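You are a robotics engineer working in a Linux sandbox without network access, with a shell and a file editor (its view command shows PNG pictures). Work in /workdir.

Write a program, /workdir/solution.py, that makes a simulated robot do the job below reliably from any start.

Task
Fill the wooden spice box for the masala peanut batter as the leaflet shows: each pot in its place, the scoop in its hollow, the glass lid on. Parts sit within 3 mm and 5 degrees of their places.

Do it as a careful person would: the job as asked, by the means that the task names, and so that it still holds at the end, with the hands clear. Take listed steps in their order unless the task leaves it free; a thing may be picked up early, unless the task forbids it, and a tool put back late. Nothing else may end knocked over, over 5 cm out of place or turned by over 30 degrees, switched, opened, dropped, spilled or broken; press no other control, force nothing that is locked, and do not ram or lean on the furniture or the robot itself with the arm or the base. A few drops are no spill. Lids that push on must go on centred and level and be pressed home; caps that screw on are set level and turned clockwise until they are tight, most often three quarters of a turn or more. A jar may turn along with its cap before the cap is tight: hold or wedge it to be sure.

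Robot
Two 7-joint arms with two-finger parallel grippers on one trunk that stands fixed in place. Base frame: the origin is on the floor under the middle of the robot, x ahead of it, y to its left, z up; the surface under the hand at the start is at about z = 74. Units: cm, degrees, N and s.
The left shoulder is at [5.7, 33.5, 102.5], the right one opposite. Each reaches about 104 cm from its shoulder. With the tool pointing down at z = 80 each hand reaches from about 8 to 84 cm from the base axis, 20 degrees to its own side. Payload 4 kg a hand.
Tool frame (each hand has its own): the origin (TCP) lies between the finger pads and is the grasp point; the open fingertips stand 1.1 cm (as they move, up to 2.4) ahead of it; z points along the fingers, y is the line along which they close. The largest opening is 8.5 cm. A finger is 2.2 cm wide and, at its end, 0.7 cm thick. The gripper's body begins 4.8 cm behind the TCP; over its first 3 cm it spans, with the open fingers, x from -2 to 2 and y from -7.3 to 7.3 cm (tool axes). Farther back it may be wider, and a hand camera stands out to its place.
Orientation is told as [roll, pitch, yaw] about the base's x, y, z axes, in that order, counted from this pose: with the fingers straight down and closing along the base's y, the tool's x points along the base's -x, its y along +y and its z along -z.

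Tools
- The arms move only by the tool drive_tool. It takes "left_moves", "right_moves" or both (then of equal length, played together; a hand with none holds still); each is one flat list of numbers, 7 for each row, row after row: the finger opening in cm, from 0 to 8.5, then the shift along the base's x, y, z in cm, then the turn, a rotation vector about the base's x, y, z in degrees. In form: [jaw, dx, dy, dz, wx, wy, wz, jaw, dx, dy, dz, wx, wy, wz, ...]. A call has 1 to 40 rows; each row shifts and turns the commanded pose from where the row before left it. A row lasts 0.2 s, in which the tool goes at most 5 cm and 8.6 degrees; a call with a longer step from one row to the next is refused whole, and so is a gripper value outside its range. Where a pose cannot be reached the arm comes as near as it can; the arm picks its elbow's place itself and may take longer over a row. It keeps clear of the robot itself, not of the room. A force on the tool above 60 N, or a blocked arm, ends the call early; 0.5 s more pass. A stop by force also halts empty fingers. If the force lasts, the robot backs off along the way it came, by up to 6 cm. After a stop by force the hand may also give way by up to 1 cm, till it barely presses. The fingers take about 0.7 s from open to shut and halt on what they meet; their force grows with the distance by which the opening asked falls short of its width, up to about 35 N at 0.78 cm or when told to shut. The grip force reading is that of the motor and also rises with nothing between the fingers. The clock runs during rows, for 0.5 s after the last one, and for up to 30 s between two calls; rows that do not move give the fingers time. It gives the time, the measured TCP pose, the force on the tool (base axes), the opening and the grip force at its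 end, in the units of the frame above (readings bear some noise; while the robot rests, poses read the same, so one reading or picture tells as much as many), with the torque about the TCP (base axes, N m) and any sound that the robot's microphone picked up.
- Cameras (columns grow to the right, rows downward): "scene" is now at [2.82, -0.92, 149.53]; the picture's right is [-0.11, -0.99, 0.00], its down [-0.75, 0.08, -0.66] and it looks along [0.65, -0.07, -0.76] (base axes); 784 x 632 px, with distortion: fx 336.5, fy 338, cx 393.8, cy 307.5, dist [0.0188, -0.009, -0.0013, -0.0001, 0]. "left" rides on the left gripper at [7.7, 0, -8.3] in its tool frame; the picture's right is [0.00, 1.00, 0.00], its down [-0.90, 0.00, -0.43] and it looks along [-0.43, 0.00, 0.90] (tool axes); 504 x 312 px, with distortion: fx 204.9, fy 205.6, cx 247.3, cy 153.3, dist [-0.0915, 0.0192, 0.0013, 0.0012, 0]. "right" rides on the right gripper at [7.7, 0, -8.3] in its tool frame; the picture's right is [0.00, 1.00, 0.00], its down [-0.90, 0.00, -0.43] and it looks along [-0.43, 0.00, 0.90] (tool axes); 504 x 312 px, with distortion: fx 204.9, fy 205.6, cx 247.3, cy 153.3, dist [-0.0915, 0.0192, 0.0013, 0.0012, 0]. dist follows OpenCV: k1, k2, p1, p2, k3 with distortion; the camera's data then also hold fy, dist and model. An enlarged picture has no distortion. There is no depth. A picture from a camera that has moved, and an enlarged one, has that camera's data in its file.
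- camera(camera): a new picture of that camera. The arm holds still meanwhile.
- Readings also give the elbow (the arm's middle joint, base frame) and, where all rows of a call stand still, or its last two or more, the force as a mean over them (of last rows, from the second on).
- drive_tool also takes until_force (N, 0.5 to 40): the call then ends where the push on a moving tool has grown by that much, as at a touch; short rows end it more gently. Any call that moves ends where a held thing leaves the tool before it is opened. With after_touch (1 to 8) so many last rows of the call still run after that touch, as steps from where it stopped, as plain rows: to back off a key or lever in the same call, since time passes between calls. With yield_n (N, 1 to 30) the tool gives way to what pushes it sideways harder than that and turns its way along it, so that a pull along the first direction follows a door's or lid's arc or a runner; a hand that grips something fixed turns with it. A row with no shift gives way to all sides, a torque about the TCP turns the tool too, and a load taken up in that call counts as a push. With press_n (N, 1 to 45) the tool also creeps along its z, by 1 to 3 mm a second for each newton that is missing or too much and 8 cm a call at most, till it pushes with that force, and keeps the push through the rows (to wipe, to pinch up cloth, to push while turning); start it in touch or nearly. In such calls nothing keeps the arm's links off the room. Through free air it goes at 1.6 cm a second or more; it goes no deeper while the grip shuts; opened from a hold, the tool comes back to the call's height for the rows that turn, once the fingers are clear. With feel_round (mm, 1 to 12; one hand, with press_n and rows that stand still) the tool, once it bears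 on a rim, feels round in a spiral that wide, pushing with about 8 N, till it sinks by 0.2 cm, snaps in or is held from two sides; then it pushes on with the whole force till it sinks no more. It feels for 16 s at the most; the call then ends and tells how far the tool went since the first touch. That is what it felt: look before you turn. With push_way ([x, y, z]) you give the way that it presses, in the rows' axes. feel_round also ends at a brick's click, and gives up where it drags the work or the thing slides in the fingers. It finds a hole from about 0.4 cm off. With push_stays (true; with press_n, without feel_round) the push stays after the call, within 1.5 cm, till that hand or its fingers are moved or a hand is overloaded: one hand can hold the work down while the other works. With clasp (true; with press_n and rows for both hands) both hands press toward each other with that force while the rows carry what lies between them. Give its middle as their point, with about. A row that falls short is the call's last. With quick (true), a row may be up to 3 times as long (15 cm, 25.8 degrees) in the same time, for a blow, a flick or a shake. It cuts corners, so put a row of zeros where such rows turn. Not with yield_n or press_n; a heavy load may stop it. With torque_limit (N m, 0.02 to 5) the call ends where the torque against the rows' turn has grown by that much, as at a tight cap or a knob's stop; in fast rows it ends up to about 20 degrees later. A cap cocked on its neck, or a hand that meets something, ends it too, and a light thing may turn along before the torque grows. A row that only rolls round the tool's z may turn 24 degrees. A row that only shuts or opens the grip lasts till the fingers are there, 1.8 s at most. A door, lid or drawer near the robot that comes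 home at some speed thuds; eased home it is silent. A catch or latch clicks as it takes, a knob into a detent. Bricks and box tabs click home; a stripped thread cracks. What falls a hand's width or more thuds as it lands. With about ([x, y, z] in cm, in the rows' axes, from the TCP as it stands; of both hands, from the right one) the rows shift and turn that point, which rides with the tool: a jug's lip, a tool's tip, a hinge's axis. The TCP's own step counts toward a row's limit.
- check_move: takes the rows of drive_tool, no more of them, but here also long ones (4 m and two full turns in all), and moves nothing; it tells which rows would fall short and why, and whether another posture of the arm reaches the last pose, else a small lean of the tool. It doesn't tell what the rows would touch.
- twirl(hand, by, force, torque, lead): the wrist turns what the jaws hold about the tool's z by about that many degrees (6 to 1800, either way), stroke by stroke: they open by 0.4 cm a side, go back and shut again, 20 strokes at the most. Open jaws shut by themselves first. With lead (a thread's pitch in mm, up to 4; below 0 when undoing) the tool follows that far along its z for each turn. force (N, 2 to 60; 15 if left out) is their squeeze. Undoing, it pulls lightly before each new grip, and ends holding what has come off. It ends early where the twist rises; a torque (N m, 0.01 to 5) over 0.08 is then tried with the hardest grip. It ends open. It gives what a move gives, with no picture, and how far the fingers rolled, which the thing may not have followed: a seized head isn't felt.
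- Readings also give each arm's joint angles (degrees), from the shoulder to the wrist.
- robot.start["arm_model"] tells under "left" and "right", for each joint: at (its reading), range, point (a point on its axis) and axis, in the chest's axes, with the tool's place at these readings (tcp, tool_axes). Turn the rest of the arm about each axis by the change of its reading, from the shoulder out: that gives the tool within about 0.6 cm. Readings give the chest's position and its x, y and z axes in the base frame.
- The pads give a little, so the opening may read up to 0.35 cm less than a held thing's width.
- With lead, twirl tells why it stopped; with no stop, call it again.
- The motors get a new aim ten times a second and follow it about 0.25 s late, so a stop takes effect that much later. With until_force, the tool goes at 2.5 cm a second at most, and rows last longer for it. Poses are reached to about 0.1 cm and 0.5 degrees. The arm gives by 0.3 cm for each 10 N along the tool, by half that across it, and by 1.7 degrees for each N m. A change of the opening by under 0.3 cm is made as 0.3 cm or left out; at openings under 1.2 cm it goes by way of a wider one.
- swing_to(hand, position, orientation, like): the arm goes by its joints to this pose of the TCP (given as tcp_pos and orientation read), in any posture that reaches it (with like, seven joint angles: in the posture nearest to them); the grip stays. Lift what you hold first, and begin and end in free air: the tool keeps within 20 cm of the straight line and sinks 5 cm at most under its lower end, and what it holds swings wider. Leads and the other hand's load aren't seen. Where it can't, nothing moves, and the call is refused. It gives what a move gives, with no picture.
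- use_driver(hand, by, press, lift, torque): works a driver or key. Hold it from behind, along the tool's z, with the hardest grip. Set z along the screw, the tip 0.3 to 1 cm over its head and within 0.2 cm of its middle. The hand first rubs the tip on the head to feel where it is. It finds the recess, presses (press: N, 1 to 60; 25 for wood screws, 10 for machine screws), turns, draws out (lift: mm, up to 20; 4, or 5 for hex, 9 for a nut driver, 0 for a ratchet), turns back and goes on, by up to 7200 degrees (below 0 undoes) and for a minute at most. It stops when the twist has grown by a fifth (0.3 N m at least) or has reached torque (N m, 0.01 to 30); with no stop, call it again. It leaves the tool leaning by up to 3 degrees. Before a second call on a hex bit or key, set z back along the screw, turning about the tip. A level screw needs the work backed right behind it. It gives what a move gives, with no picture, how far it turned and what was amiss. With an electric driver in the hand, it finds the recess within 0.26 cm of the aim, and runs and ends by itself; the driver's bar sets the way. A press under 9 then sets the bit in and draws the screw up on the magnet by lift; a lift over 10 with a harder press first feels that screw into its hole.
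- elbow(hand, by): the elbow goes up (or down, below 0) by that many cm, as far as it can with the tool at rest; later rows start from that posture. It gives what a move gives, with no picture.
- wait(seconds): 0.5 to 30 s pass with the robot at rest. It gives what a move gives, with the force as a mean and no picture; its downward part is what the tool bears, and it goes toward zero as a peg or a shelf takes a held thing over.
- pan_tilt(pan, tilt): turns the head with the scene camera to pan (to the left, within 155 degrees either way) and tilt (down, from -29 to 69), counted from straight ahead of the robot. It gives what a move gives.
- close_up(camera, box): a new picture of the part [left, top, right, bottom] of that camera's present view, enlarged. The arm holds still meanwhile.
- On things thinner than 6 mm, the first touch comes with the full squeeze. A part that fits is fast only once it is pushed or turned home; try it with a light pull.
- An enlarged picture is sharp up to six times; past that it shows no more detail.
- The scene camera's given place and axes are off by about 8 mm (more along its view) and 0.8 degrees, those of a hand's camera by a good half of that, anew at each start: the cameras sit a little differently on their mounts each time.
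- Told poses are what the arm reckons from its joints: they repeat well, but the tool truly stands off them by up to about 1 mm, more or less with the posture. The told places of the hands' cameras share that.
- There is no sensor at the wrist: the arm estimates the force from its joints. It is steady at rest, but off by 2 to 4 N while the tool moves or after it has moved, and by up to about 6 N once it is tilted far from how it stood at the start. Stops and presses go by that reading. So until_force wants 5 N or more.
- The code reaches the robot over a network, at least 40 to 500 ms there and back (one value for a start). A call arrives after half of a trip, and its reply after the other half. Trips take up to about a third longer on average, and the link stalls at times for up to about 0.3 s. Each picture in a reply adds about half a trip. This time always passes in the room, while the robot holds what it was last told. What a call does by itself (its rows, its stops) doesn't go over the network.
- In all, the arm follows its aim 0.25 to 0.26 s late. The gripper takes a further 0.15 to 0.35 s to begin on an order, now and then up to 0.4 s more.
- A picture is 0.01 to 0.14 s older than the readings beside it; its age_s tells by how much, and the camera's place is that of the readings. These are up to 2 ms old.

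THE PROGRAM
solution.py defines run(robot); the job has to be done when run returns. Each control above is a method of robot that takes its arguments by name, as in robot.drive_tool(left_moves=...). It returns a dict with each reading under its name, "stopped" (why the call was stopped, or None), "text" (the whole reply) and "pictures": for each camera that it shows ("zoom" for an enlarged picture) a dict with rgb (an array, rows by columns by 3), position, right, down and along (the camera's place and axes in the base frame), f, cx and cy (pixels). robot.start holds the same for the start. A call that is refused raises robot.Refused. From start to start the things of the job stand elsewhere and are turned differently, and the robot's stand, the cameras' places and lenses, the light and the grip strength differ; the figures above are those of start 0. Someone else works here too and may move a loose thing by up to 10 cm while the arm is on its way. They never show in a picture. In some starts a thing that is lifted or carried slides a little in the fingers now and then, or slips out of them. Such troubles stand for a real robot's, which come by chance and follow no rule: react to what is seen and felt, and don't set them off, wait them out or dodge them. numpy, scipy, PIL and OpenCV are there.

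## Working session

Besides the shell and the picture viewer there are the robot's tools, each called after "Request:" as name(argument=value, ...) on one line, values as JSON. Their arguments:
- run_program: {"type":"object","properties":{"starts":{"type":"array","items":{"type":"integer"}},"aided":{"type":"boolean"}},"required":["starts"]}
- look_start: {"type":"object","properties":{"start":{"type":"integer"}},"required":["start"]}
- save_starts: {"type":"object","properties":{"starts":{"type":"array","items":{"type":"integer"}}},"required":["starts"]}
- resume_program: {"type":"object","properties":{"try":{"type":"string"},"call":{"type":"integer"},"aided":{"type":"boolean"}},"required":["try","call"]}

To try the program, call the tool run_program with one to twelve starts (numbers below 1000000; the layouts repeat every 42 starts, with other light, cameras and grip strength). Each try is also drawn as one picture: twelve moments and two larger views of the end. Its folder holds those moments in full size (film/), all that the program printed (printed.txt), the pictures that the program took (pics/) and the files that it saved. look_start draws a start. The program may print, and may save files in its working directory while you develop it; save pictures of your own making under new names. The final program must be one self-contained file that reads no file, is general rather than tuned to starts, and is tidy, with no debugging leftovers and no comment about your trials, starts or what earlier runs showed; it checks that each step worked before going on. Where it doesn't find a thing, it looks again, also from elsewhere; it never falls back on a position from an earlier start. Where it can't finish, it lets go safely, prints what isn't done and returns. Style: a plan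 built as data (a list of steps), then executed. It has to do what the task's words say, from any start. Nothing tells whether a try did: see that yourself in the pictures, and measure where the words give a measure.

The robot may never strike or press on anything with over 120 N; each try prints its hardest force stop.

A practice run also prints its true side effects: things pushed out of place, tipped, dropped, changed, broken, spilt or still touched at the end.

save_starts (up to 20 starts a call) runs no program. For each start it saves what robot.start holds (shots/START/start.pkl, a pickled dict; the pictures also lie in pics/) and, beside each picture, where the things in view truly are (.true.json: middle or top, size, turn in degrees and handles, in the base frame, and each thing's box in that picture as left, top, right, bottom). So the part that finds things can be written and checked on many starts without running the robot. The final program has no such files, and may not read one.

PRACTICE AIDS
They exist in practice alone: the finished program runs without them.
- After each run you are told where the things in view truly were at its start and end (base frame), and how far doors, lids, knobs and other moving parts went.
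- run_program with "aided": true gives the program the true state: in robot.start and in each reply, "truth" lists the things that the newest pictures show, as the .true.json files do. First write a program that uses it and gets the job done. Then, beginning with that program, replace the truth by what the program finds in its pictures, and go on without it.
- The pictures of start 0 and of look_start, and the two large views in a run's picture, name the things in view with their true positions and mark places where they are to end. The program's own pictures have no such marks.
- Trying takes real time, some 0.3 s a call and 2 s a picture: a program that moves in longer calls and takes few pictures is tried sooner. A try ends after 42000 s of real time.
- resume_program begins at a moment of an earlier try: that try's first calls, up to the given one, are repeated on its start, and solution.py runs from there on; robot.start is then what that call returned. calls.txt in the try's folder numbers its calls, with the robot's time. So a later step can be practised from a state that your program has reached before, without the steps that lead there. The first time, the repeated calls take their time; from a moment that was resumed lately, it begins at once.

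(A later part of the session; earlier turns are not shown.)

Request:
run_program(starts=[0,1,3,4,9,10], aided=true)

```text
start 0: the program ran to its end; ended at 400 s after 253 calls; force stops 0; side effects: none; picture: runs/007_start0/film.png
truly, at the start (base frame, cm): wooden spice box middle [72.3, -8.9, 75.6], turned -90.0 degrees; red chilli pot middle [73.0, 40.6, 76.5], turned 91.0 degrees; white salt pot middle [73.2, 13.0, 77.3], turned 78.0 degrees; green mint pot middle [54.6, -4.9, 76.5], turned 18.0 degrees; blue cumin pot middle [79.5, 23.5, 77.3], turned 31.0 degrees; yellow turmeric pot middle [65.7, -60.5, 76.5], turned -165.0 degrees; black pepper pot middle [67.5, 27.8, 77.3], turned -49.0 degrees; pink rock salt pot middle [53.0, -13.5, 76.5], turned 96.0 degrees; purple carom pot middle [65.0, 11.3, 77.3], turned -46.0 degrees; orange chaat pot middle [70.4, 19.7, 77.3], turned -92.0 degrees; wooden scoop middle [57.8, 21.5, 75.6], turned -80.0 degrees; glass lid middle [74.1, -36.0, 78.0], turned 0.0 degrees; spice tray middle [67.4, 19.7, 74.7], turned -90.0 degrees; lid tray middle [69.7, -36.0, 74.7], turned -90.0 degrees
truly, at the end (base frame, cm): wooden spice box middle [72.3, -8.9, 75.6], turned -90.0 degrees; red chilli pot middle [80.9, -2.2, 77.1], turned 0.0 degrees; white salt pot middle [80.9, -8.9, 77.1], turned 0.0 degrees; green mint pot middle [80.9, -15.6, 77.1], turned -90.0 degrees; blue cumin pot middle [74.0, -2.1, 77.1], turned 0.0 degrees; yellow turmeric pot middle [74.1, -9.0, 77.1], turned -180.0 degrees; black pepper pot middle [74.2, -15.8, 77.1], turned -90.0 degrees; pink rock salt pot middle [67.3, -2.2, 77.1], turned 90.0 degrees; purple carom pot middle [67.3, -8.9, 77.1], turned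 0.0 degrees; orange chaat pot middle [67.2, -15.7, 77.1], turned 0.0 degrees; wooden scoop middle [62.6, -9.0, 77.4], turned -90.0 degrees; glass lid middle [72.2, -8.9, 79.2], turned -90.0 degrees; lid tray middle [69.7, -36.0, 74.7], turned -90.0 degrees
])
    drive r 5 372.1 [73.87, -36.4, 84.79] [-0.1, 20.0, -120.0] w 5.52 0.1 F [3.4, -0.2, 1.3] J [-22, 59, -26, 56, 4, 61, 67]   ('T', [74.1, -36.0, 78.0], 0.0, 0, 'in', [-1.9, 0.0, 6.5])
    drive r 7 374.1 [73.85, -36.49, 81.98] [-0.1, 20.0, -120.0] w 5.52 0.1 F [2.8, 1.5, 1.9] J [-22, 61, -26, 57, 4, 58, 68]   ('T', [74.1, -36.0, 78.0], 0.0, 0, 'in', [-0.8, -0.0, 3.9])
    drive r 3 376.1 [73.84, -36.49, 82.03] [-0.1, 20.0, -120.0] w 2.35 32.2 F [3.0, 1.1, 2.0] J [-22, 61, -26, 57, 4, 58, 68]   ('T', [74.1, -36.0, 78.0], 0.0, 0, 'in', [-0.9, -0.0, 4.0])
    drive r 7 378.1 [73.91, -36.38, 88.59] [0.1, 20.0, -119.9] w 2.35 31.9 F [0.9, 1.5, -5.1] J [-22, 56, -26, 54, 4, 65, 66]   ('T', [74.2, -35.9, 84.6], 0.0, 0, 'in', [-0.8, 0.0, 3.9])
    drive r 15 381.9 [66.56, -5.67, 88.6] [0.3, 19.9, 150.7] w 2.35 31.9 F [1.0, -0.4, -4.7] J [42, 50, 22, 64, 0, 58, -59]   ('T', [67.0, -6.0, 84.6], -89.0, 1, 'in', [-0.8, 0.1, 3.9])
held [67.02, -5.96, 81.37, 0.56, 0.39] [67.0, -6.0, 84.6] -89.0 1 [81.2, 88.0]
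box [72.2, -8.86, 74.05, 0.6, 0.0] 0.16 3 [72.3, -8.9, 74.0, 0.0, 0.0]
    drive r 7 384.1 [71.73, -8.6, 87.49] [-0.3, 20.1, 150.5] w 2.35 32.7 F [1.6, 2.8, -2.7] J [36, 55, 21, 56, -1, 59, -54]   ('T', [72.2, -8.9, 83.5], -89.0, 0, 'in', [-0.8, 0.1, 3.9])
    drive r 16 388.1 [71.76, -8.62, 83.25] [-0.2, 20.3, 150.5] w 2.35 32.0 F [1.0, 2.1, 3.8] J [36, 58, 21, 59, -1, 54, -55]   ('T', [72.2, -8.9, 79.2], -89.0, 0, 'in', [-0.9, 0.0, 4.0])
touch False [ 0.06 -0.01 -0.03]
    drive r 3 390.5 [71.75, -8.61, 83.25] [-0.2, 20.3, 150.4] w 3.07 0.1 F [1.1, 2.5, 0.0] J [36, 58, 21, 59, -1, 54, -56]   ('T', [72.2, -8.9, 79.2], -90.0, 0, 'in', [-0.9, 0.0, 4.0])
    drive r 7 392.6 [71.79, -8.61, 89.82] [-0.3, 20.3, 150.4] w 3.07 0.1 F [0.0, 1.8, -2.1] J [36, 54, 21, 54, -1, 62, -54]   ('T', [72.2, -8.9, 79.2], -90.0, 0, 'in', [-3.2, 0.1, 10.1])
    drive r 3 394.4 [71.78, -8.61, 89.79] [-0.2, 20.3, 150.4] w 7.49 0.0 F [0.0, 1.8, -1.9] J [36, 54, 21, 54, -1, 62, -54]   ('T', [72.2, -8.9, 79.2], -90.0, 0, 'in', [-3.2, 0.1, 10.1])
placed [72.19, -8.87, 76.05, 0.52, 0.0] [72.2, -8.9, 79.2] -90.0 0 [76.0, 82.5]
    drive r 9 397.0 [56.44, -14.41, 97.02] [0.1, 9.8, -159.1] w 7.49 0.0 F [1.8, 2.7, 0.2] J [20, 28, 0, 85, 0, 57, 1]   ('T', [72.2, -8.9, 79.2], -90.0, 0, 'in', [13.4, 0.4, 20.4])
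    swing r 0 400.1 [41.99, -54.02, 104.04] [-0.2, 5.1, 155.0] w 7.49 0.1 F [1.3, 1.9, -1.4] J [-30, 12, 1, 94, -1, 69, 7]   ('T', [72.2, -8.9, 79.2], -90.0, 0, 'in', [6.1, -53.6, 25.7])

start 1: the program ran to its end; ended at 498 s after 256 calls; force stops 0; side effects: none; picture: runs/007_start1/film.png
truly, at the start (base frame, cm): wooden spice box middle [72.9, -5.2, 75.6], turned -90.0 degrees; red chilli pot middle [64.2, 21.0, 77.3], turned -94.0 degrees; white salt pot middle [77.0, 14.2, 77.3], turned 179.0 degrees; green mint pot middle [52.8, -15.8, 76.5], turned 19.0 degrees; blue cumin pot middle [72.7, 29.4, 77.3], turned -91.0 degrees; yellow turmeric pot middle [55.2, -59.1, 76.5], turned 165.0 degrees; black pepper pot middle [64.4, 11.4, 77.3], turned -129.0 degrees; pink rock salt pot middle [59.9, -24.2, 77.3], turned -15.0 degrees; purple carom pot middle [55.5, -8.1, 76.5], turned -85.0 degrees; orange chaat pot middle [72.7, 21.0, 77.3], turned -92.0 degrees; wooden scoop middle [51.2, 20.5, 74.8], turned 85.0 degrees; glass lid middle [74.3, -35.1, 78.0], turned -2.0 degrees; lid tray middle [69.9, -34.9, 74.7], turned -92.0 degrees; spice tray middle [69.7, 21.0, 74.7], turned -90.0 degrees
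truly, at the end (base frame, cm): wooden spice box middle [72.9, -5.2, 75.6], turned -90.0 degrees; red chilli pot middle [81.4, 1.6, 77.1], turned -90.0 degrees; white salt pot middle [81.5, -5.1, 77.1], turned -179.0 degrees; green mint pot middle [81.5, -11.9, 77.1], turned 90.0 degrees; blue cumin pot middle [74.7, 1.6, 77.1], turned -89.0 degrees; yellow turmeric pot middle [74.7, -5.2, 77.1], turned -90.0 degrees; black pepper pot middle [74.7, -11.9, 77.1], turned 180.0 degrees; pink rock salt pot middle [67.8, 1.6, 77.1], turned 0.0 degrees; purple carom pot middle [67.8, -5.3, 77.1], turned -90.0 degrees; orange chaat pot middle [67.9, -12.0, 77.1], turned 1.0 degrees; wooden scoop middle [63.0, -5.5, 77.4], turned -91.0 degrees; glass lid middle [72.9, -5.2, 79.2], turned 90.0 degrees; lid tray middle [69.9, -34.9, 74.7], turned -92.0 degrees
1, 148.0] w 5.53 0.0 F [0.3, 0.5, 2.2] J [7, 49, 7, 71, 8, 43, -41]   ('T', [74.3, -35.1, 78.0], -2.0, 0, 'in', [-1.9, 0.1, 6.6])
    drive r 7 465.8 [73.97, -34.83, 82.01] [-0.1, 20.1, 148.0] w 5.53 0.1 F [0.1, 0.8, 1.6] J [7, 52, 8, 73, 8, 40, -41]   ('T', [74.3, -35.1, 78.0], -2.0, 0, 'in', [-1.0, 0.1, 3.9])
    drive r 3 468.6 [73.97, -34.86, 82.06] [-0.1, 20.1, 148.0] w 2.37 21.1 F [-0.2, -0.2, 2.5] J [7, 52, 8, 73, 9, 40, -41]   ('T', [74.3, -35.0, 78.0], -2.0, 0, 'in', [-1.1, -0.0, 3.9])
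    drive r 7 471.0 [73.89, -34.9, 88.62] [0.0, 19.9, 148.1] w 2.37 21.3 F [-0.5, 0.3, -3.7] J [7, 47, 7, 69, 8, 48, -39]   ('T', [74.2, -35.1, 84.6], -2.0, 0, 'in', [-1.0, 0.0, 3.9])
    drive r 15 475.6 [69.67, -10.96, 88.66] [0.1, 20.1, -119.6] w 2.37 21.2 F [-0.5, -1.0, -3.6] J [-3, 52, -34, 66, 16, 53, 37]   ('T', [69.9, -10.6, 84.6], 90.0, 0, 'in', [-1.0, 0.0, 4.0])
held [69.92, -10.63, 81.4, -179.67, 0.19] [69.9, -10.6, 84.6] 90.0 0 [81.3, 87.9]
box [72.88, -5.26, 73.82, 0.67, 0.0] 0.0 0 [72.9, -5.2, 74.0, 0.0, 0.0]
    drive r 7 478.8 [72.69, -5.63, 87.25] [0.1, 20.1, -119.1] w 2.37 20.8 F [-0.1, -0.1, -2.0] J [4, 59, -32, 54, 16, 57, 35]   ('T', [72.9, -5.3, 83.2], 90.0, 0, 'in', [-1.0, 0.0, 3.9])
    drive r 16 483.9 [72.7, -5.58, 83.26] [0.0, 20.1, -119.1] w 2.37 21.8 F [-1.1, -1.1, 0.3] J [4, 61, -31, 56, 17, 52, 35] stopped in row 16 (right hand): the force on the tool change  ('T', [72.9, -5.2, 79.2], 90.0, 0, 'in', [-1.0, -0.0, 4.0])
touch True [0.04 0.02 0.18]
    drive r 3 485.8 [72.71, -5.57, 83.27] [0.0, 20.1, -119.1] w 3.12 0.0 F [-0.7, -0.3, 1.3] J [4, 61, -31, 56, 17, 52, 35]   ('T', [72.9, -5.2, 79.2], 90.0, 0, 'in', [-1.0, -0.0, 4.0])
    drive r 7 488.2 [72.65, -5.56, 90.26] [0.0, 20.1, -119.1] w 3.12 0.1 F [0.8, 1.0, -0.5] J [5, 57, -32, 51, 15, 61, 35]   ('T', [72.9, -5.2, 79.2], 90.0, 0, 'in', [-3.4, 0.0, 10.5])
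    drive r 3 490.6 [72.67, -5.62, 90.26] [0.0, 20.1, -119.1] w 7.51 0.1 F [-0.3, 0.6, -0.4] J [5, 57, -32, 51, 15, 61, 35]   ('T', [72.9, -5.2, 79.2], 90.0, 0, 'in', [-3.4, -0.0, 10.6])
placed [72.88, -5.26, 75.82, 0.67, 0.0] [72.9, -5.2, 79.2] 90.0 0 [76.0, 82.5]
    drive r 7 493.8 [55.58, -12.75, 96.98] [0.0, 10.2, -157.6] w 7.51 0.0 F [-0.6, 0.9, 0.3] J [10, 29, -19, 86, 11, 57, -9]   ('T', [72.9, -5.2, 79.2], 90.0, 0, 'in', [15.4, -0.4, 20.8])
    swing r 0 496.9 [41.93, -54.0, 104.01] [-0.2, 4.8, 154.8] w 7.51 0.2 F [0.7, 1.0, 0.1] J [-30, 12, 0, 94, -1, 69, 6]   ('T', [72.9, -5.2, 79.2], 90.0, 0, 'in', [5.1, -57.3, 25.5])

start 3: the program ran to its end; ended at 372 s after 245 calls; force stops 0; side effects: none; picture: runs/007_start3/film.png
truly, at the start (base frame, cm): wooden spice box middle [71.0, -14.3, 75.6], turned -91.0 degrees; red chilli pot middle [53.6, -10.0, 76.5], turned 61.0 degrees; white salt pot middle [77.8, 6.5, 77.3], turned 176.0 degrees; green mint pot middle [58.5, -38.3, 77.3], turned 27.0 degrees; blue cumin pot middle [80.0, 24.4, 77.3], turned -147.0 degrees; yellow turmeric pot middle [57.7, -49.4, 77.3], turned -93.0 degrees; black pepper pot middle [74.3, 43.5, 76.5], turned -63.0 degrees; pink rock salt pot middle [52.3, -20.7, 76.5], turned -137.0 degrees; purple carom pot middle [65.6, 5.4, 77.3], turned 97.0 degrees; orange chaat pot middle [72.7, 15.4, 77.3], turned -91.0 degrees; wooden scoop middle [58.9, 8.2, 75.6], turned -92.0 degrees; glass lid middle [74.1, -41.0, 78.0], turned 0.0 degrees; lid tray middle [69.7, -41.0, 74.7], turned -90.0 degrees; spice tray middle [69.7, 15.3, 74.7], turned -89.0 degrees
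truly, at the end (base frame, cm): wooden spice box middle [71.0, -14.3, 75.6], turned -91.0 degrees; red chilli pot middle [79.8, -7.6, 77.1], turned 88.0 degrees; white salt pot middle [79.7, -14.5, 77.1], turned 178.0 degrees; green mint pot middle [79.5, -21.3, 77.1], turned 88.0 degrees; blue cumin pot middle [73.1, -7.5, 77.1], turned 179.0 degrees; yellow turmeric pot middle [72.9, -14.4, 77.1], turned -91.0 degrees; black pepper pot middle [72.7, -21.1, 77.1], turned -91.0 degrees; pink rock salt pot middle [66.2, -7.4, 77.1], turned -91.0 degrees; purple carom pot middle [66.1, -14.0, 78.2], turned 89.0 degrees; orange chaat pot middle [65.9, -20.8, 78.2], turned -91.0 degrees; wooden scoop middle [61.5, -14.2, 77.4], turned -91.0 degrees; glass lid middle [71.0, -14.4, 80.9], turned 86.0 degrees; lid tray middle [69.7, -41.0, 74.7], turned -90.0 degrees
8] J [2, 49, 8, 72, 4, 42, -30]   ('T', [74.1, -41.0, 78.0], 0.0, 0, 'in', [-1.9, -0.0, 6.5])
    drive r 7 347.1 [73.73, -40.79, 82.04] [-0.2, 20.2, 149.9] w 5.53 0.1 F [-0.6, -1.4, 0.6] J [2, 51, 9, 74, 4, 37, -30]   ('T', [74.1, -41.0, 78.0], 0.0, 0, 'in', [-1.0, 0.0, 3.9])
    drive r 3 349.1 [73.73, -40.78, 82.05] [-0.2, 20.2, 149.9] w 2.35 28.1 F [-0.5, -1.2, 0.2] J [2, 51, 9, 74, 4, 37, -30]   ('T', [74.1, -41.0, 78.0], 0.0, 0, 'in', [-1.0, 0.0, 3.9])
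    drive r 7 351.1 [73.65, -40.76, 88.6] [-0.1, 20.0, 150.0] w 2.35 27.3 F [-0.8, -1.0, -4.8] J [2, 46, 9, 70, 4, 46, -29]   ('T', [74.0, -41.0, 84.6], 0.0, 0, 'in', [-1.0, 0.0, 3.9])
    drive r 15 354.9 [67.78, -19.84, 88.55] [-0.5, 19.8, -121.3] w 2.35 27.9 F [0.2, -1.6, -3.5] J [-13, 48, -33, 74, 11, 50, 45]   ('T', [67.8, -19.2, 84.6], 84.0, 9, 'in', [-0.8, -0.3, 3.9])
held [67.95, -19.5, 81.3, 178.9, 0.49] [67.8, -19.3, 84.6] 84.0 9 [79.1, 90.0]
box [71.09, -14.57, 73.91, -1.21, 0.0] 0.4 6 [71.0, -14.3, 74.0, -1.0, 0.0]
    drive r 7 357.1 [70.91, -14.65, 87.29] [-0.3, 20.2, -120.7] w 2.35 28.2 F [-0.2, -0.5, -2.6] J [-6, 53, -31, 65, 12, 52, 42]   ('T', [71.0, -14.2, 83.3], 85.0, 6, 'in', [-1.0, -0.1, 3.9])
    drive r 16 360.3 [70.96, -14.65, 84.95] [-0.2, 20.0, -121.1] w 2.35 27.4 F [-1.0, -0.4, -0.7] J [-5, 55, -30, 67, 12, 49, 41] stopped in row 12 (right hand): the force on the tool change  ('T', [71.0, -14.4, 80.9], 86.0, 2, 'in', [-1.2, -0.1, 3.9])
touch True [ 0.01 -0.03  1.79]
    drive r 3 361.9 [70.96, -14.64, 84.95] [-0.2, 20.0, -121.1] w 3.08 0.1 F [-0.9, -0.4, 0.8] J [-5, 55, -30, 67, 12, 49, 41]   ('T', [71.0, -14.4, 80.9], 86.0, 2, 'in', [-1.2, -0.1, 3.9])
    drive r 7 363.9 [70.93, -14.59, 91.99] [-0.2, 20.0, -121.1] w 3.08 0.0 F [-0.2, -1.3, -1.8] J [-5, 50, -31, 62, 11, 58, 41]   ('T', [71.0, -14.4, 80.9], 86.0, 2, 'in', [-3.6, -0.0, 10.5])
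    drive r 3 365.9 [70.92, -14.6, 91.95] [-0.2, 20.0, -121.1] w 7.53 0.1 F [-0.2, -1.3, -1.8] J [-5, 50, -31, 62, 11, 58, 41]   ('T', [71.0, -14.4, 80.9], 86.0, 2, 'in', [-3.6, 0.0, 10.5])
placed [71.17, -14.26, 75.91, -0.95, 0.0] [71.0, -14.4, 80.9] 86.0 2 [77.2, 84.6]
    drive r 8 368.3 [57.62, -18.44, 96.99] [-0.1, 10.1, -163.8] w 7.53 0.1 F [0.9, -1.1, 0.5] J [6, 28, -15, 86, 9, 57, -6]   ('T', [71.0, -14.4, 80.9], 86.0, 2, 'in', [10.9, -0.1, 18.3])
    swing r 0 371.5 [42.02, -53.93, 103.98] [0.0, 4.8, 155.3] w 7.53 0.1 F [0.2, -0.2, 0.8] J [-29, 12, 2, 94, -1, 69, 6]   ('T', [71.0, -14.4, 80.9], 86.0, 2, 'in', [7.8, -48.0, 23.8])

start 4: the program ran to its end; ended at 445 s after 256 calls; force stops 0; side effects: none; picture: runs/007_start4/film.png
truly, at the start (base frame, cm): wooden spice box middle [73.2, -6.3, 75.6], turned -89.0 degrees; red chilli pot middle [80.7, 11.7, 77.3], turned 120.0 degrees; white salt pot middle [64.6, 28.9, 77.3], turned 122.0 degrees; green mint pot middle [57.7, -27.6, 77.3], turned -89.0 degrees; blue cumin pot middle [63.7, 14.3, 77.3], turned -136.0 degrees; yellow turmeric pot middle [66.4, -59.4, 76.5], turned -83.0 degrees; black pepper pot middle [55.9, 0.0, 76.5], turned -3.0 degrees; pink rock salt pot middle [59.2, -35.0, 77.3], turned -15.0 degrees; purple carom pot middle [56.3, -13.1, 76.5], turned 174.0 degrees; orange chaat pot middle [72.7, 21.0, 77.3], turned -92.0 degrees; wooden scoop middle [72.3, 39.9, 74.8], turned 47.0 degrees; glass lid middle [74.1, -36.0, 78.0], turned 0.0 degrees; lid tray middle [69.7, -36.0, 74.7], turned -90.0 degrees; spice tray middle [69.7, 21.0, 74.7], turned -90.0 degrees
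truly, at the end (base frame, cm): wooden spice box middle [73.2, -6.2, 75.6], turned -89.0 degrees; red chilli pot middle [81.6, 0.7, 77.1], turned 91.0 degrees; white salt pot middle [81.7, -6.1, 77.1], turned 91.0 degrees; green mint pot middle [81.9, -12.9, 77.1], turned -179.0 degrees; blue cumin pot middle [74.8, 0.6, 77.1], turned -179.0 degrees; yellow turmeric pot middle [74.9, -6.1, 77.1], turned -89.0 degrees; black pepper pot middle [75.0, -13.0, 77.1], turned 0.0 degrees; pink rock salt pot middle [68.0, 0.6, 77.1], turned 1.0 degrees; purple carom pot middle [68.2, -6.3, 77.1], turned -180.0 degrees; orange chaat pot middle [68.2, -13.1, 77.1], turned 1.0 degrees; wooden scoop middle [63.5, -6.6, 77.4], turned -89.0 degrees; glass lid middle [73.1, -6.3, 79.2], turned 91.0 degrees; lid tray middle [69.7, -36.0, 74.7], turned -90.0 degrees
 19.8, 150.1] w 5.52 0.0 F [-1.2, -0.5, 0.9] J [5, 49, 5, 72, 10, 42, -38]   ('T', [74.1, -36.0, 78.0], 0.0, 0, 'in', [-1.8, -0.0, 6.5])
    drive r 7 416.1 [73.67, -35.71, 81.97] [0.3, 20.1, 150.3] w 5.52 0.0 F [-0.3, 0.6, 0.6] J [6, 51, 6, 74, 10, 39, -39]   ('T', [74.1, -36.0, 78.0], 0.0, 0, 'in', [-0.9, 0.0, 3.9])
    drive r 3 418.5 [73.7, -35.71, 82.03] [0.3, 20.1, 150.3] w 2.35 25.6 F [0.1, 1.0, 1.0] J [6, 51, 6, 74, 10, 39, -39]   ('T', [74.1, -36.0, 78.0], 0.0, 0, 'in', [-0.9, 0.0, 4.0])
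    drive r 7 420.6 [73.63, -35.73, 88.6] [0.3, 20.1, 150.3] w 2.35 24.7 F [0.0, 0.3, -3.6] J [5, 46, 5, 70, 9, 47, -37]   ('T', [74.0, -36.0, 84.6], 0.0, 0, 'in', [-0.9, 0.0, 3.9])
    drive r 15 424.9 [69.8, -12.13, 88.59] [-0.2, 20.0, -119.5] w 2.35 24.9 F [-0.3, -0.2, -3.5] J [-5, 53, -36, 66, 17, 53, 37]   ('T', [70.0, -11.7, 84.6], 90.0, 0, 'in', [-0.9, -0.0, 3.9])
held [70.03, -11.71, 81.36, -179.63, 0.48] [70.0, -11.7, 84.6] 90.0 0 [81.2, 87.9]
box [72.95, -6.38, 73.85, 0.91, 0.0] 0.05 1 [73.2, -6.2, 74.0, 1.0, 0.0]
    drive r 7 427.4 [72.72, -6.81, 87.32] [0.2, 20.1, -118.9] w 2.35 25.4 F [-0.5, -0.1, -3.9] J [3, 58, -34, 55, 18, 57, 36]   ('T', [73.0, -6.5, 83.3], 91.0, 0, 'in', [-1.0, 0.1, 3.9])
    drive r 16 432.1 [72.82, -6.73, 83.25] [0.2, 20.5, -118.9] w 2.35 24.6 F [2.7, 2.8, -1.7] J [2, 61, -33, 57, 18, 52, 36] stopped in row 16 (right hand): the force on the tool change  ('T', [73.1, -6.3, 79.2], 91.0, 0, 'in', [-0.9, 0.0, 4.0])
touch True [0.07 0.06 0.17]
    drive r 3 434.6 [72.83, -6.73, 83.25] [0.2, 20.4, -118.9] w 3.07 0.1 F [-0.8, 0.6, 0.3] J [2, 61, -33, 57, 18, 52, 36]   ('T', [73.1, -6.3, 79.2], 91.0, 0, 'in', [-0.9, 0.0, 4.0])
    drive r 7 436.8 [72.65, -6.78, 90.27] [0.2, 20.4, -118.9] w 3.07 0.1 F [-0.9, -0.6, 0.0] J [3, 57, -34, 53, 16, 60, 36]   ('T', [73.1, -6.3, 79.2], 91.0, 0, 'in', [-3.3, 0.1, 10.6])
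    drive r 3 438.8 [72.69, -6.75, 90.27] [0.4, 20.1, -118.8] w 7.51 0.0 F [-0.5, -1.0, -0.1] J [3, 57, -33, 52, 16, 60, 36]   ('T', [73.1, -6.3, 79.2], 91.0, 0, 'in', [-3.2, 0.1, 10.6])
placed [73.03, -6.38, 75.85, 0.97, 0.0] [73.1, -6.3, 79.2] 91.0 0 [76.0, 82.5]
    drive r 8 441.6 [55.85, -13.46, 96.98] [0.0, 10.2, -157.9] w 7.51 0.0 F [-0.2, -0.1, 1.0] J [8, 29, -20, 86, 12, 57, -9]   ('T', [73.1, -6.3, 79.2], 91.0, 0, 'in', [15.2, -0.1, 20.8])
    swing r 0 444.3 [41.95, -54.0, 103.98] [0.1, 5.0, 154.9] w 7.51 0.0 F [0.3, 0.8, 0.7] J [-32, 12, -1, 94, 0, 69, 6]   ('T', [73.1, -6.3, 79.2], 91.0, 0, 'in', [5.8, -56.5, 25.3])

start 9: the program ran to its end; ended at 350 s after 237 calls; force stops 0; side effects: none; picture: runs/007_start9/film.png
truly, at the start (base frame, cm): wooden spice box middle [71.7, -17.5, 75.6], turned -90.0 degrees; red chilli pot middle [53.8, -11.8, 76.5], turned 103.0 degrees; white salt pot middle [62.7, 8.2, 77.3], turned -13.0 degrees; green mint pot middle [50.1, -30.7, 76.5], turned -173.0 degrees; blue cumin pot middle [77.1, 19.9, 77.3], turned 22.0 degrees; yellow turmeric pot middle [58.2, -49.1, 77.3], turned 64.0 degrees; black pepper pot middle [56.8, 21.0, 77.3], turned 97.0 degrees; pink rock salt pot middle [71.7, -68.4, 76.5], turned -155.0 degrees; purple carom pot middle [53.7, -21.9, 76.5], turned -163.0 degrees; orange chaat pot middle [71.1, 10.3, 77.3], turned -99.0 degrees; wooden scoop middle [56.2, 10.2, 75.6], turned -97.0 degrees; glass lid middle [74.1, -46.0, 78.0], turned 0.0 degrees; spice tray middle [68.1, 10.7, 74.7], turned -97.0 degrees; lid tray middle [69.7, -46.0, 74.7], turned -90.0 degrees
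truly, at the end (base frame, cm): wooden spice box middle [71.7, -17.5, 75.6], turned -90.0 degrees; red chilli pot middle [80.3, -10.7, 77.1], turned 0.0 degrees; white salt pot middle [80.4, -17.4, 77.1], turned 0.0 degrees; green mint pot middle [80.3, -24.3, 77.1], turned -90.0 degrees; blue cumin pot middle [73.6, -10.7, 77.1], turned 0.0 degrees; yellow turmeric pot middle [73.5, -17.4, 77.1], turned 90.0 degrees; black pepper pot middle [73.5, -24.2, 77.1], turned 90.0 degrees; pink rock salt pot middle [66.8, -10.6, 77.1], turned -90.0 degrees; purple carom pot middle [66.6, -17.6, 77.1], turned -180.0 degrees; orange chaat pot middle [66.7, -24.3, 77.1], turned -91.0 degrees; wooden scoop middle [62.3, -17.3, 77.4], turned -91.0 degrees; glass lid middle [71.8, -17.5, 79.2], turned 90.0 degrees; lid tray middle [69.7, -46.0, 74.7], turned -90.0 degrees
w 5.56 0.1 F [2.1, -1.1, -0.3] J [6, 55, 22, 61, -2, 54, -54]   ('T', [74.1, -46.0, 78.0], 0.0, 0, 'in', [-1.9, 0.0, 6.6])
    drive r 8 325.1 [73.94, -45.6, 82.09] [0.1, 19.8, 119.9] w 5.56 0.1 F [2.6, -1.2, 1.7] J [6, 57, 22, 62, -3, 51, -54]   ('T', [74.1, -46.0, 78.0], 0.0, 0, 'in', [-1.0, 0.1, 4.0])
    drive r 3 327.1 [73.94, -45.6, 82.13] [0.1, 19.8, 119.9] w 2.35 26.5 F [1.5, -0.8, 3.0] J [6, 57, 22, 62, -3, 51, -54]   ('T', [74.1, -46.0, 78.0], 0.0, 0, 'in', [-1.0, 0.1, 4.0])
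    drive r 7 329.1 [73.94, -45.55, 88.73] [0.0, 19.8, 119.9] w 2.35 26.7 F [2.7, -1.7, -3.6] J [6, 53, 23, 58, -2, 59, -53]   ('T', [74.1, -45.9, 84.6], 0.0, 0, 'in', [-1.0, 0.0, 4.0])
    drive r 15 333.4 [66.2, -20.73, 88.72] [0.0, 20.0, -151.3] w 2.29 30.2 F [2.6, -0.8, -3.8] J [-2, 39, -16, 87, 6, 36, 16]   ('T', [66.6, -20.5, 84.0], 90.0, 0, 'in', [-1.2, -0.0, 4.6])
held [66.62, -20.56, 81.39, 178.83, 0.22] [66.6, -20.5, 84.0] 90.0 0 [80.7, 87.3]
box [71.76, -17.53, 73.82, -0.87, 0.0] 0.21 3 [71.7, -17.5, 74.0, 0.0, 0.0]
    drive r 7 335.6 [71.52, -17.75, 87.39] [0.0, 20.0, -151.3] w 2.29 30.4 F [1.1, -0.8, -3.2] J [3, 46, -14, 74, 6, 41, 14]   ('T', [71.9, -17.6, 82.7], 90.0, 0, 'in', [-1.2, 0.1, 4.5])
    drive r 16 339.6 [71.43, -17.7, 84.0] [0.1, 20.1, -151.3] w 2.29 30.5 F [1.4, -1.1, -3.1] J [3, 49, -14, 76, 7, 37, 14] stopped in row 16 (right hand): the force on the tool change  ('T', [71.8, -17.5, 79.2], 90.0, 0, 'in', [-1.3, -0.0, 4.7])
touch True [-0.04 -0.02  0.85]
    drive r 3 341.2 [71.46, -17.78, 83.99] [0.1, 20.1, -151.3] w 3.13 0.1 F [2.7, 0.7, 0.5] J [3, 49, -14, 76, 7, 37, 14]   ('T', [71.8, -17.5, 79.2], 90.0, 0, 'in', [-1.2, -0.1, 4.6])
    drive r 7 343.2 [71.47, -17.79, 91.02] [0.1, 20.1, -151.3] w 3.13 0.2 F [1.5, 0.4, -1.8] J [3, 44, -14, 72, 6, 46, 14]   ('T', [71.8, -17.5, 79.2], 90.0, 0, 'in', [-3.7, -0.1, 11.2])
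    drive r 3 345.1 [71.48, -17.8, 90.99] [0.1, 20.1, -151.3] w 7.52 0.0 F [1.3, 0.4, -1.8] J [3, 44, -14, 72, 6, 46, 14]   ('T', [71.8, -17.5, 79.2], 90.0, 0, 'in', [-3.7, -0.1, 11.2])
placed [71.87, -17.53, 75.82, -1.05, 0.0] [71.8, -17.5, 79.2] 90.0 0 [76.0, 82.5]
    drive r 6 347.1 [58.28, -20.89, 97.02] [-0.1, 9.9, -166.4] w 7.52 0.1 F [0.9, -0.7, 0.0] J [7, 28, -9, 85, 5, 57, -3]   ('T', [71.8, -17.5, 79.2], 90.0, 0, 'in', [10.7, -0.1, 20.0])
    swing r 0 349.7 [41.99, -53.98, 103.97] [0.0, 5.0, 155.1] w 7.52 0.1 F [1.7, 0.0, -0.8] J [-29, 12, 2, 94, -1, 69, 6]   ('T', [71.8, -17.5, 79.2], 90.0, 0, 'in', [9.5, -45.6, 25.7])

start 10: the program ran to its end; ended at 61 s after 30 calls; force stops 0; side effects: none; picture: runs/007_start10/film.png
truly, at the start (base frame, cm): wooden spice box middle [73.1, -9.7, 75.6], turned -89.0 degrees; red chilli pot middle [58.7, 32.3, 77.3], turned 12.0 degrees; white salt pot middle [74.9, 13.6, 77.3], turned 36.0 degrees; green mint pot middle [57.9, -28.2, 77.3], turned -91.0 degrees; blue cumin pot middle [69.5, 29.9, 77.3], turned 82.0 degrees; yellow turmeric pot middle [55.7, -10.9, 76.5], turned 95.0 degrees; black pepper pot middle [64.0, 13.2, 77.3], turned 173.0 degrees; pink rock salt pot middle [58.9, -40.3, 77.3], turned -79.0 degrees; purple carom pot middle [79.2, 27.5, 77.3], turned 21.0 degrees; orange chaat pot middle [70.5, 23.5, 77.3], turned -97.0 degrees; wooden scoop middle [53.0, 1.5, 74.8], turned -72.0 degrees; glass lid middle [74.0, -37.1, 78.0], turned -2.0 degrees; spice tray middle [67.5, 23.8, 74.7], turned -94.0 degrees
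truly, at the end (base frame, cm): wooden spice box middle [73.1, -9.7, 75.6], turned -89.0 degrees; red chilli pot middle [58.9, 32.2, 77.3], turned 12.0 degrees; white salt pot middle [74.9, 13.6, 77.3], turned 36.0 degrees; green mint pot middle [57.9, -28.2, 77.3], turned -91.0 degrees; blue cumin pot middle [69.5, 29.9, 77.3], turned 82.0 degrees; yellow turmeric pot middle [55.7, -10.9, 76.5], turned 95.0 degrees; black pepper pot middle [64.0, 13.2, 77.3], turned 173.0 degrees; pink rock salt pot middle [58.9, -40.3, 77.3], turned -79.0 degrees; purple carom pot middle [79.2, 27.5, 77.3], turned 21.0 degrees; orange chaat pot middle [70.5, 23.5, 77.3], turned -97.0 degrees; wooden scoop middle [53.0, 1.5, 74.8], turned -72.0 degrees; glass lid middle [74.0, -37.1, 78.0], turned -2.0 degrees; spice tray middle [67.5, 23.8, 74.7], turned -94.0 degrees; lid tray middle [69.6, -37.0, 74.7], turned -92.0 degrees
F [-1.3, -0.6, -1.9] J [34, 28, -4, 86, 2, 57, -1]   
    swing l 0 33.9 [41.94, 54.03, 103.97] [0.1, 5.1, -155.1] w 8.51 0.2 F [-1.2, -3.4, 1.5] J [-31, 12, 0, 94, -1, 69, 6]   
    drive r 17 38.1 [66.31, -6.76, 92.61] [-0.1, 35.0, 144.3] w 8.51 0.1 F [-1.1, -1.1, 1.6] J [40, 46, 2, 70, 38, 59, -92]   
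    drive r 10 40.9 [68.1, -11.38, 93.43] [-0.3, 25.2, -160.4] w 8.51 0.0 F [0.8, 0.7, 0.8] J [1, 40, -31, 81, 32, 41, -22]   
    drive r 10 43.8 [69.55, -16.1, 92.47] [0.0, 35.2, -105.4] w 8.51 0.1 F [0.8, 0.5, 1.0] J [-27, 63, -67, 68, 29, 56, 52]   
cal right [73.12, -9.66, 73.98, 1.0, 0.0] [73.1, -9.7, 74.0, 1.0, 0.0] [-0.05 -0.06  0.54] [0.21 0.19 0.37] 1.0 302
    drive r 11 47.0 [57.94, -19.16, 96.99] [-0.1, 10.1, -164.7] w 8.51 0.0 F [-0.4, -1.0, 0.1] J [-9, 33, -39, 85, 25, 60, -19]   
    swing r 0 49.6 [41.93, -54.06, 103.94] [0.0, 5.0, 155.1] w 8.51 0.0 F [1.1, -2.1, -0.6] J [-32, 12, -1, 94, 0, 69, 6]   
== red left 0.81 [102.  35.  -0.] [ 1. 35. -0.] 7.2 True [0.53, 0.62, 0.54, 0.0, 0.3, 0.17]
    drive l 14 53.2 [58.81, 31.42, 87.12] [0.1, 34.9, -78.0] w 7.25 0.1 F [-0.7, -0.7, 1.2] J [39, 56, 43, 72, -2, 74, -108]   
    drive l 5 55.1 [58.88, 31.53, 82.92] [0.0, 34.9, -77.7] w 7.25 0.1 F [-2.1, -2.2, 0.8] J [38, 60, 42, 73, -3, 70, -110]   ('T', [58.7, 32.3, 77.3], 12.0, 0, 'in', [-2.6, -0.0, 5.1])
    drive l 7 57.1 [58.88, 31.48, 80.11] [0.0, 34.9, -77.7] w 7.25 0.0 F [-3.0, -1.4, 1.7] J [38, 62, 41, 73, -4, 68, -111]   ('T', [58.7, 32.3, 77.3], 12.0, 0, 'in', [-0.9, -0.0, 2.8])
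    drive l 3 59.2 [58.89, 31.48, 80.15] [0.0, 34.9, -77.7] w 4.81 26.6 F [-3.4, -2.0, 2.5] J [38, 62, 41, 73, -4, 68, -111]   ('T', [58.7, 32.3, 77.3], 12.0, 0, 'in', [-0.9, -0.0, 2.8])
    drive l 7 61.0 [58.95, 31.5, 86.56] [0.1, 34.8, -78.2] w 3.85 0.1 F [-2.4, -0.1, 0.8] J [38, 57, 43, 72, -2, 73, -108] stopped in row 6 (left hand): the held thing left the tool;   ('T', [58.9, 32.2, 77.3], 12.0, 0, 'in', [-4.7, 0.1, 8.0])
Traceback (most recent call last):
  File "solution.py", line 673, in run
    try: job(rec)
         ~~~^^^^^
  File "solution.py", line 714, in job
    a.move(R[2],stride=2.); tag('lifted',a,name=st.name,hold=hold); a.look()
    ~~~~~~^^^^^^^^^^^^^^^^
  File "solution.py", line 498, in move
    raise Trouble(f"the {self.side} arm did not get where it was sent ({stopped})")
<run_path>.Trouble: the left arm did not get where it was sent (stopped in row 6 (left hand): the held thing left the tool; the commanded pose is now the measured one)
```

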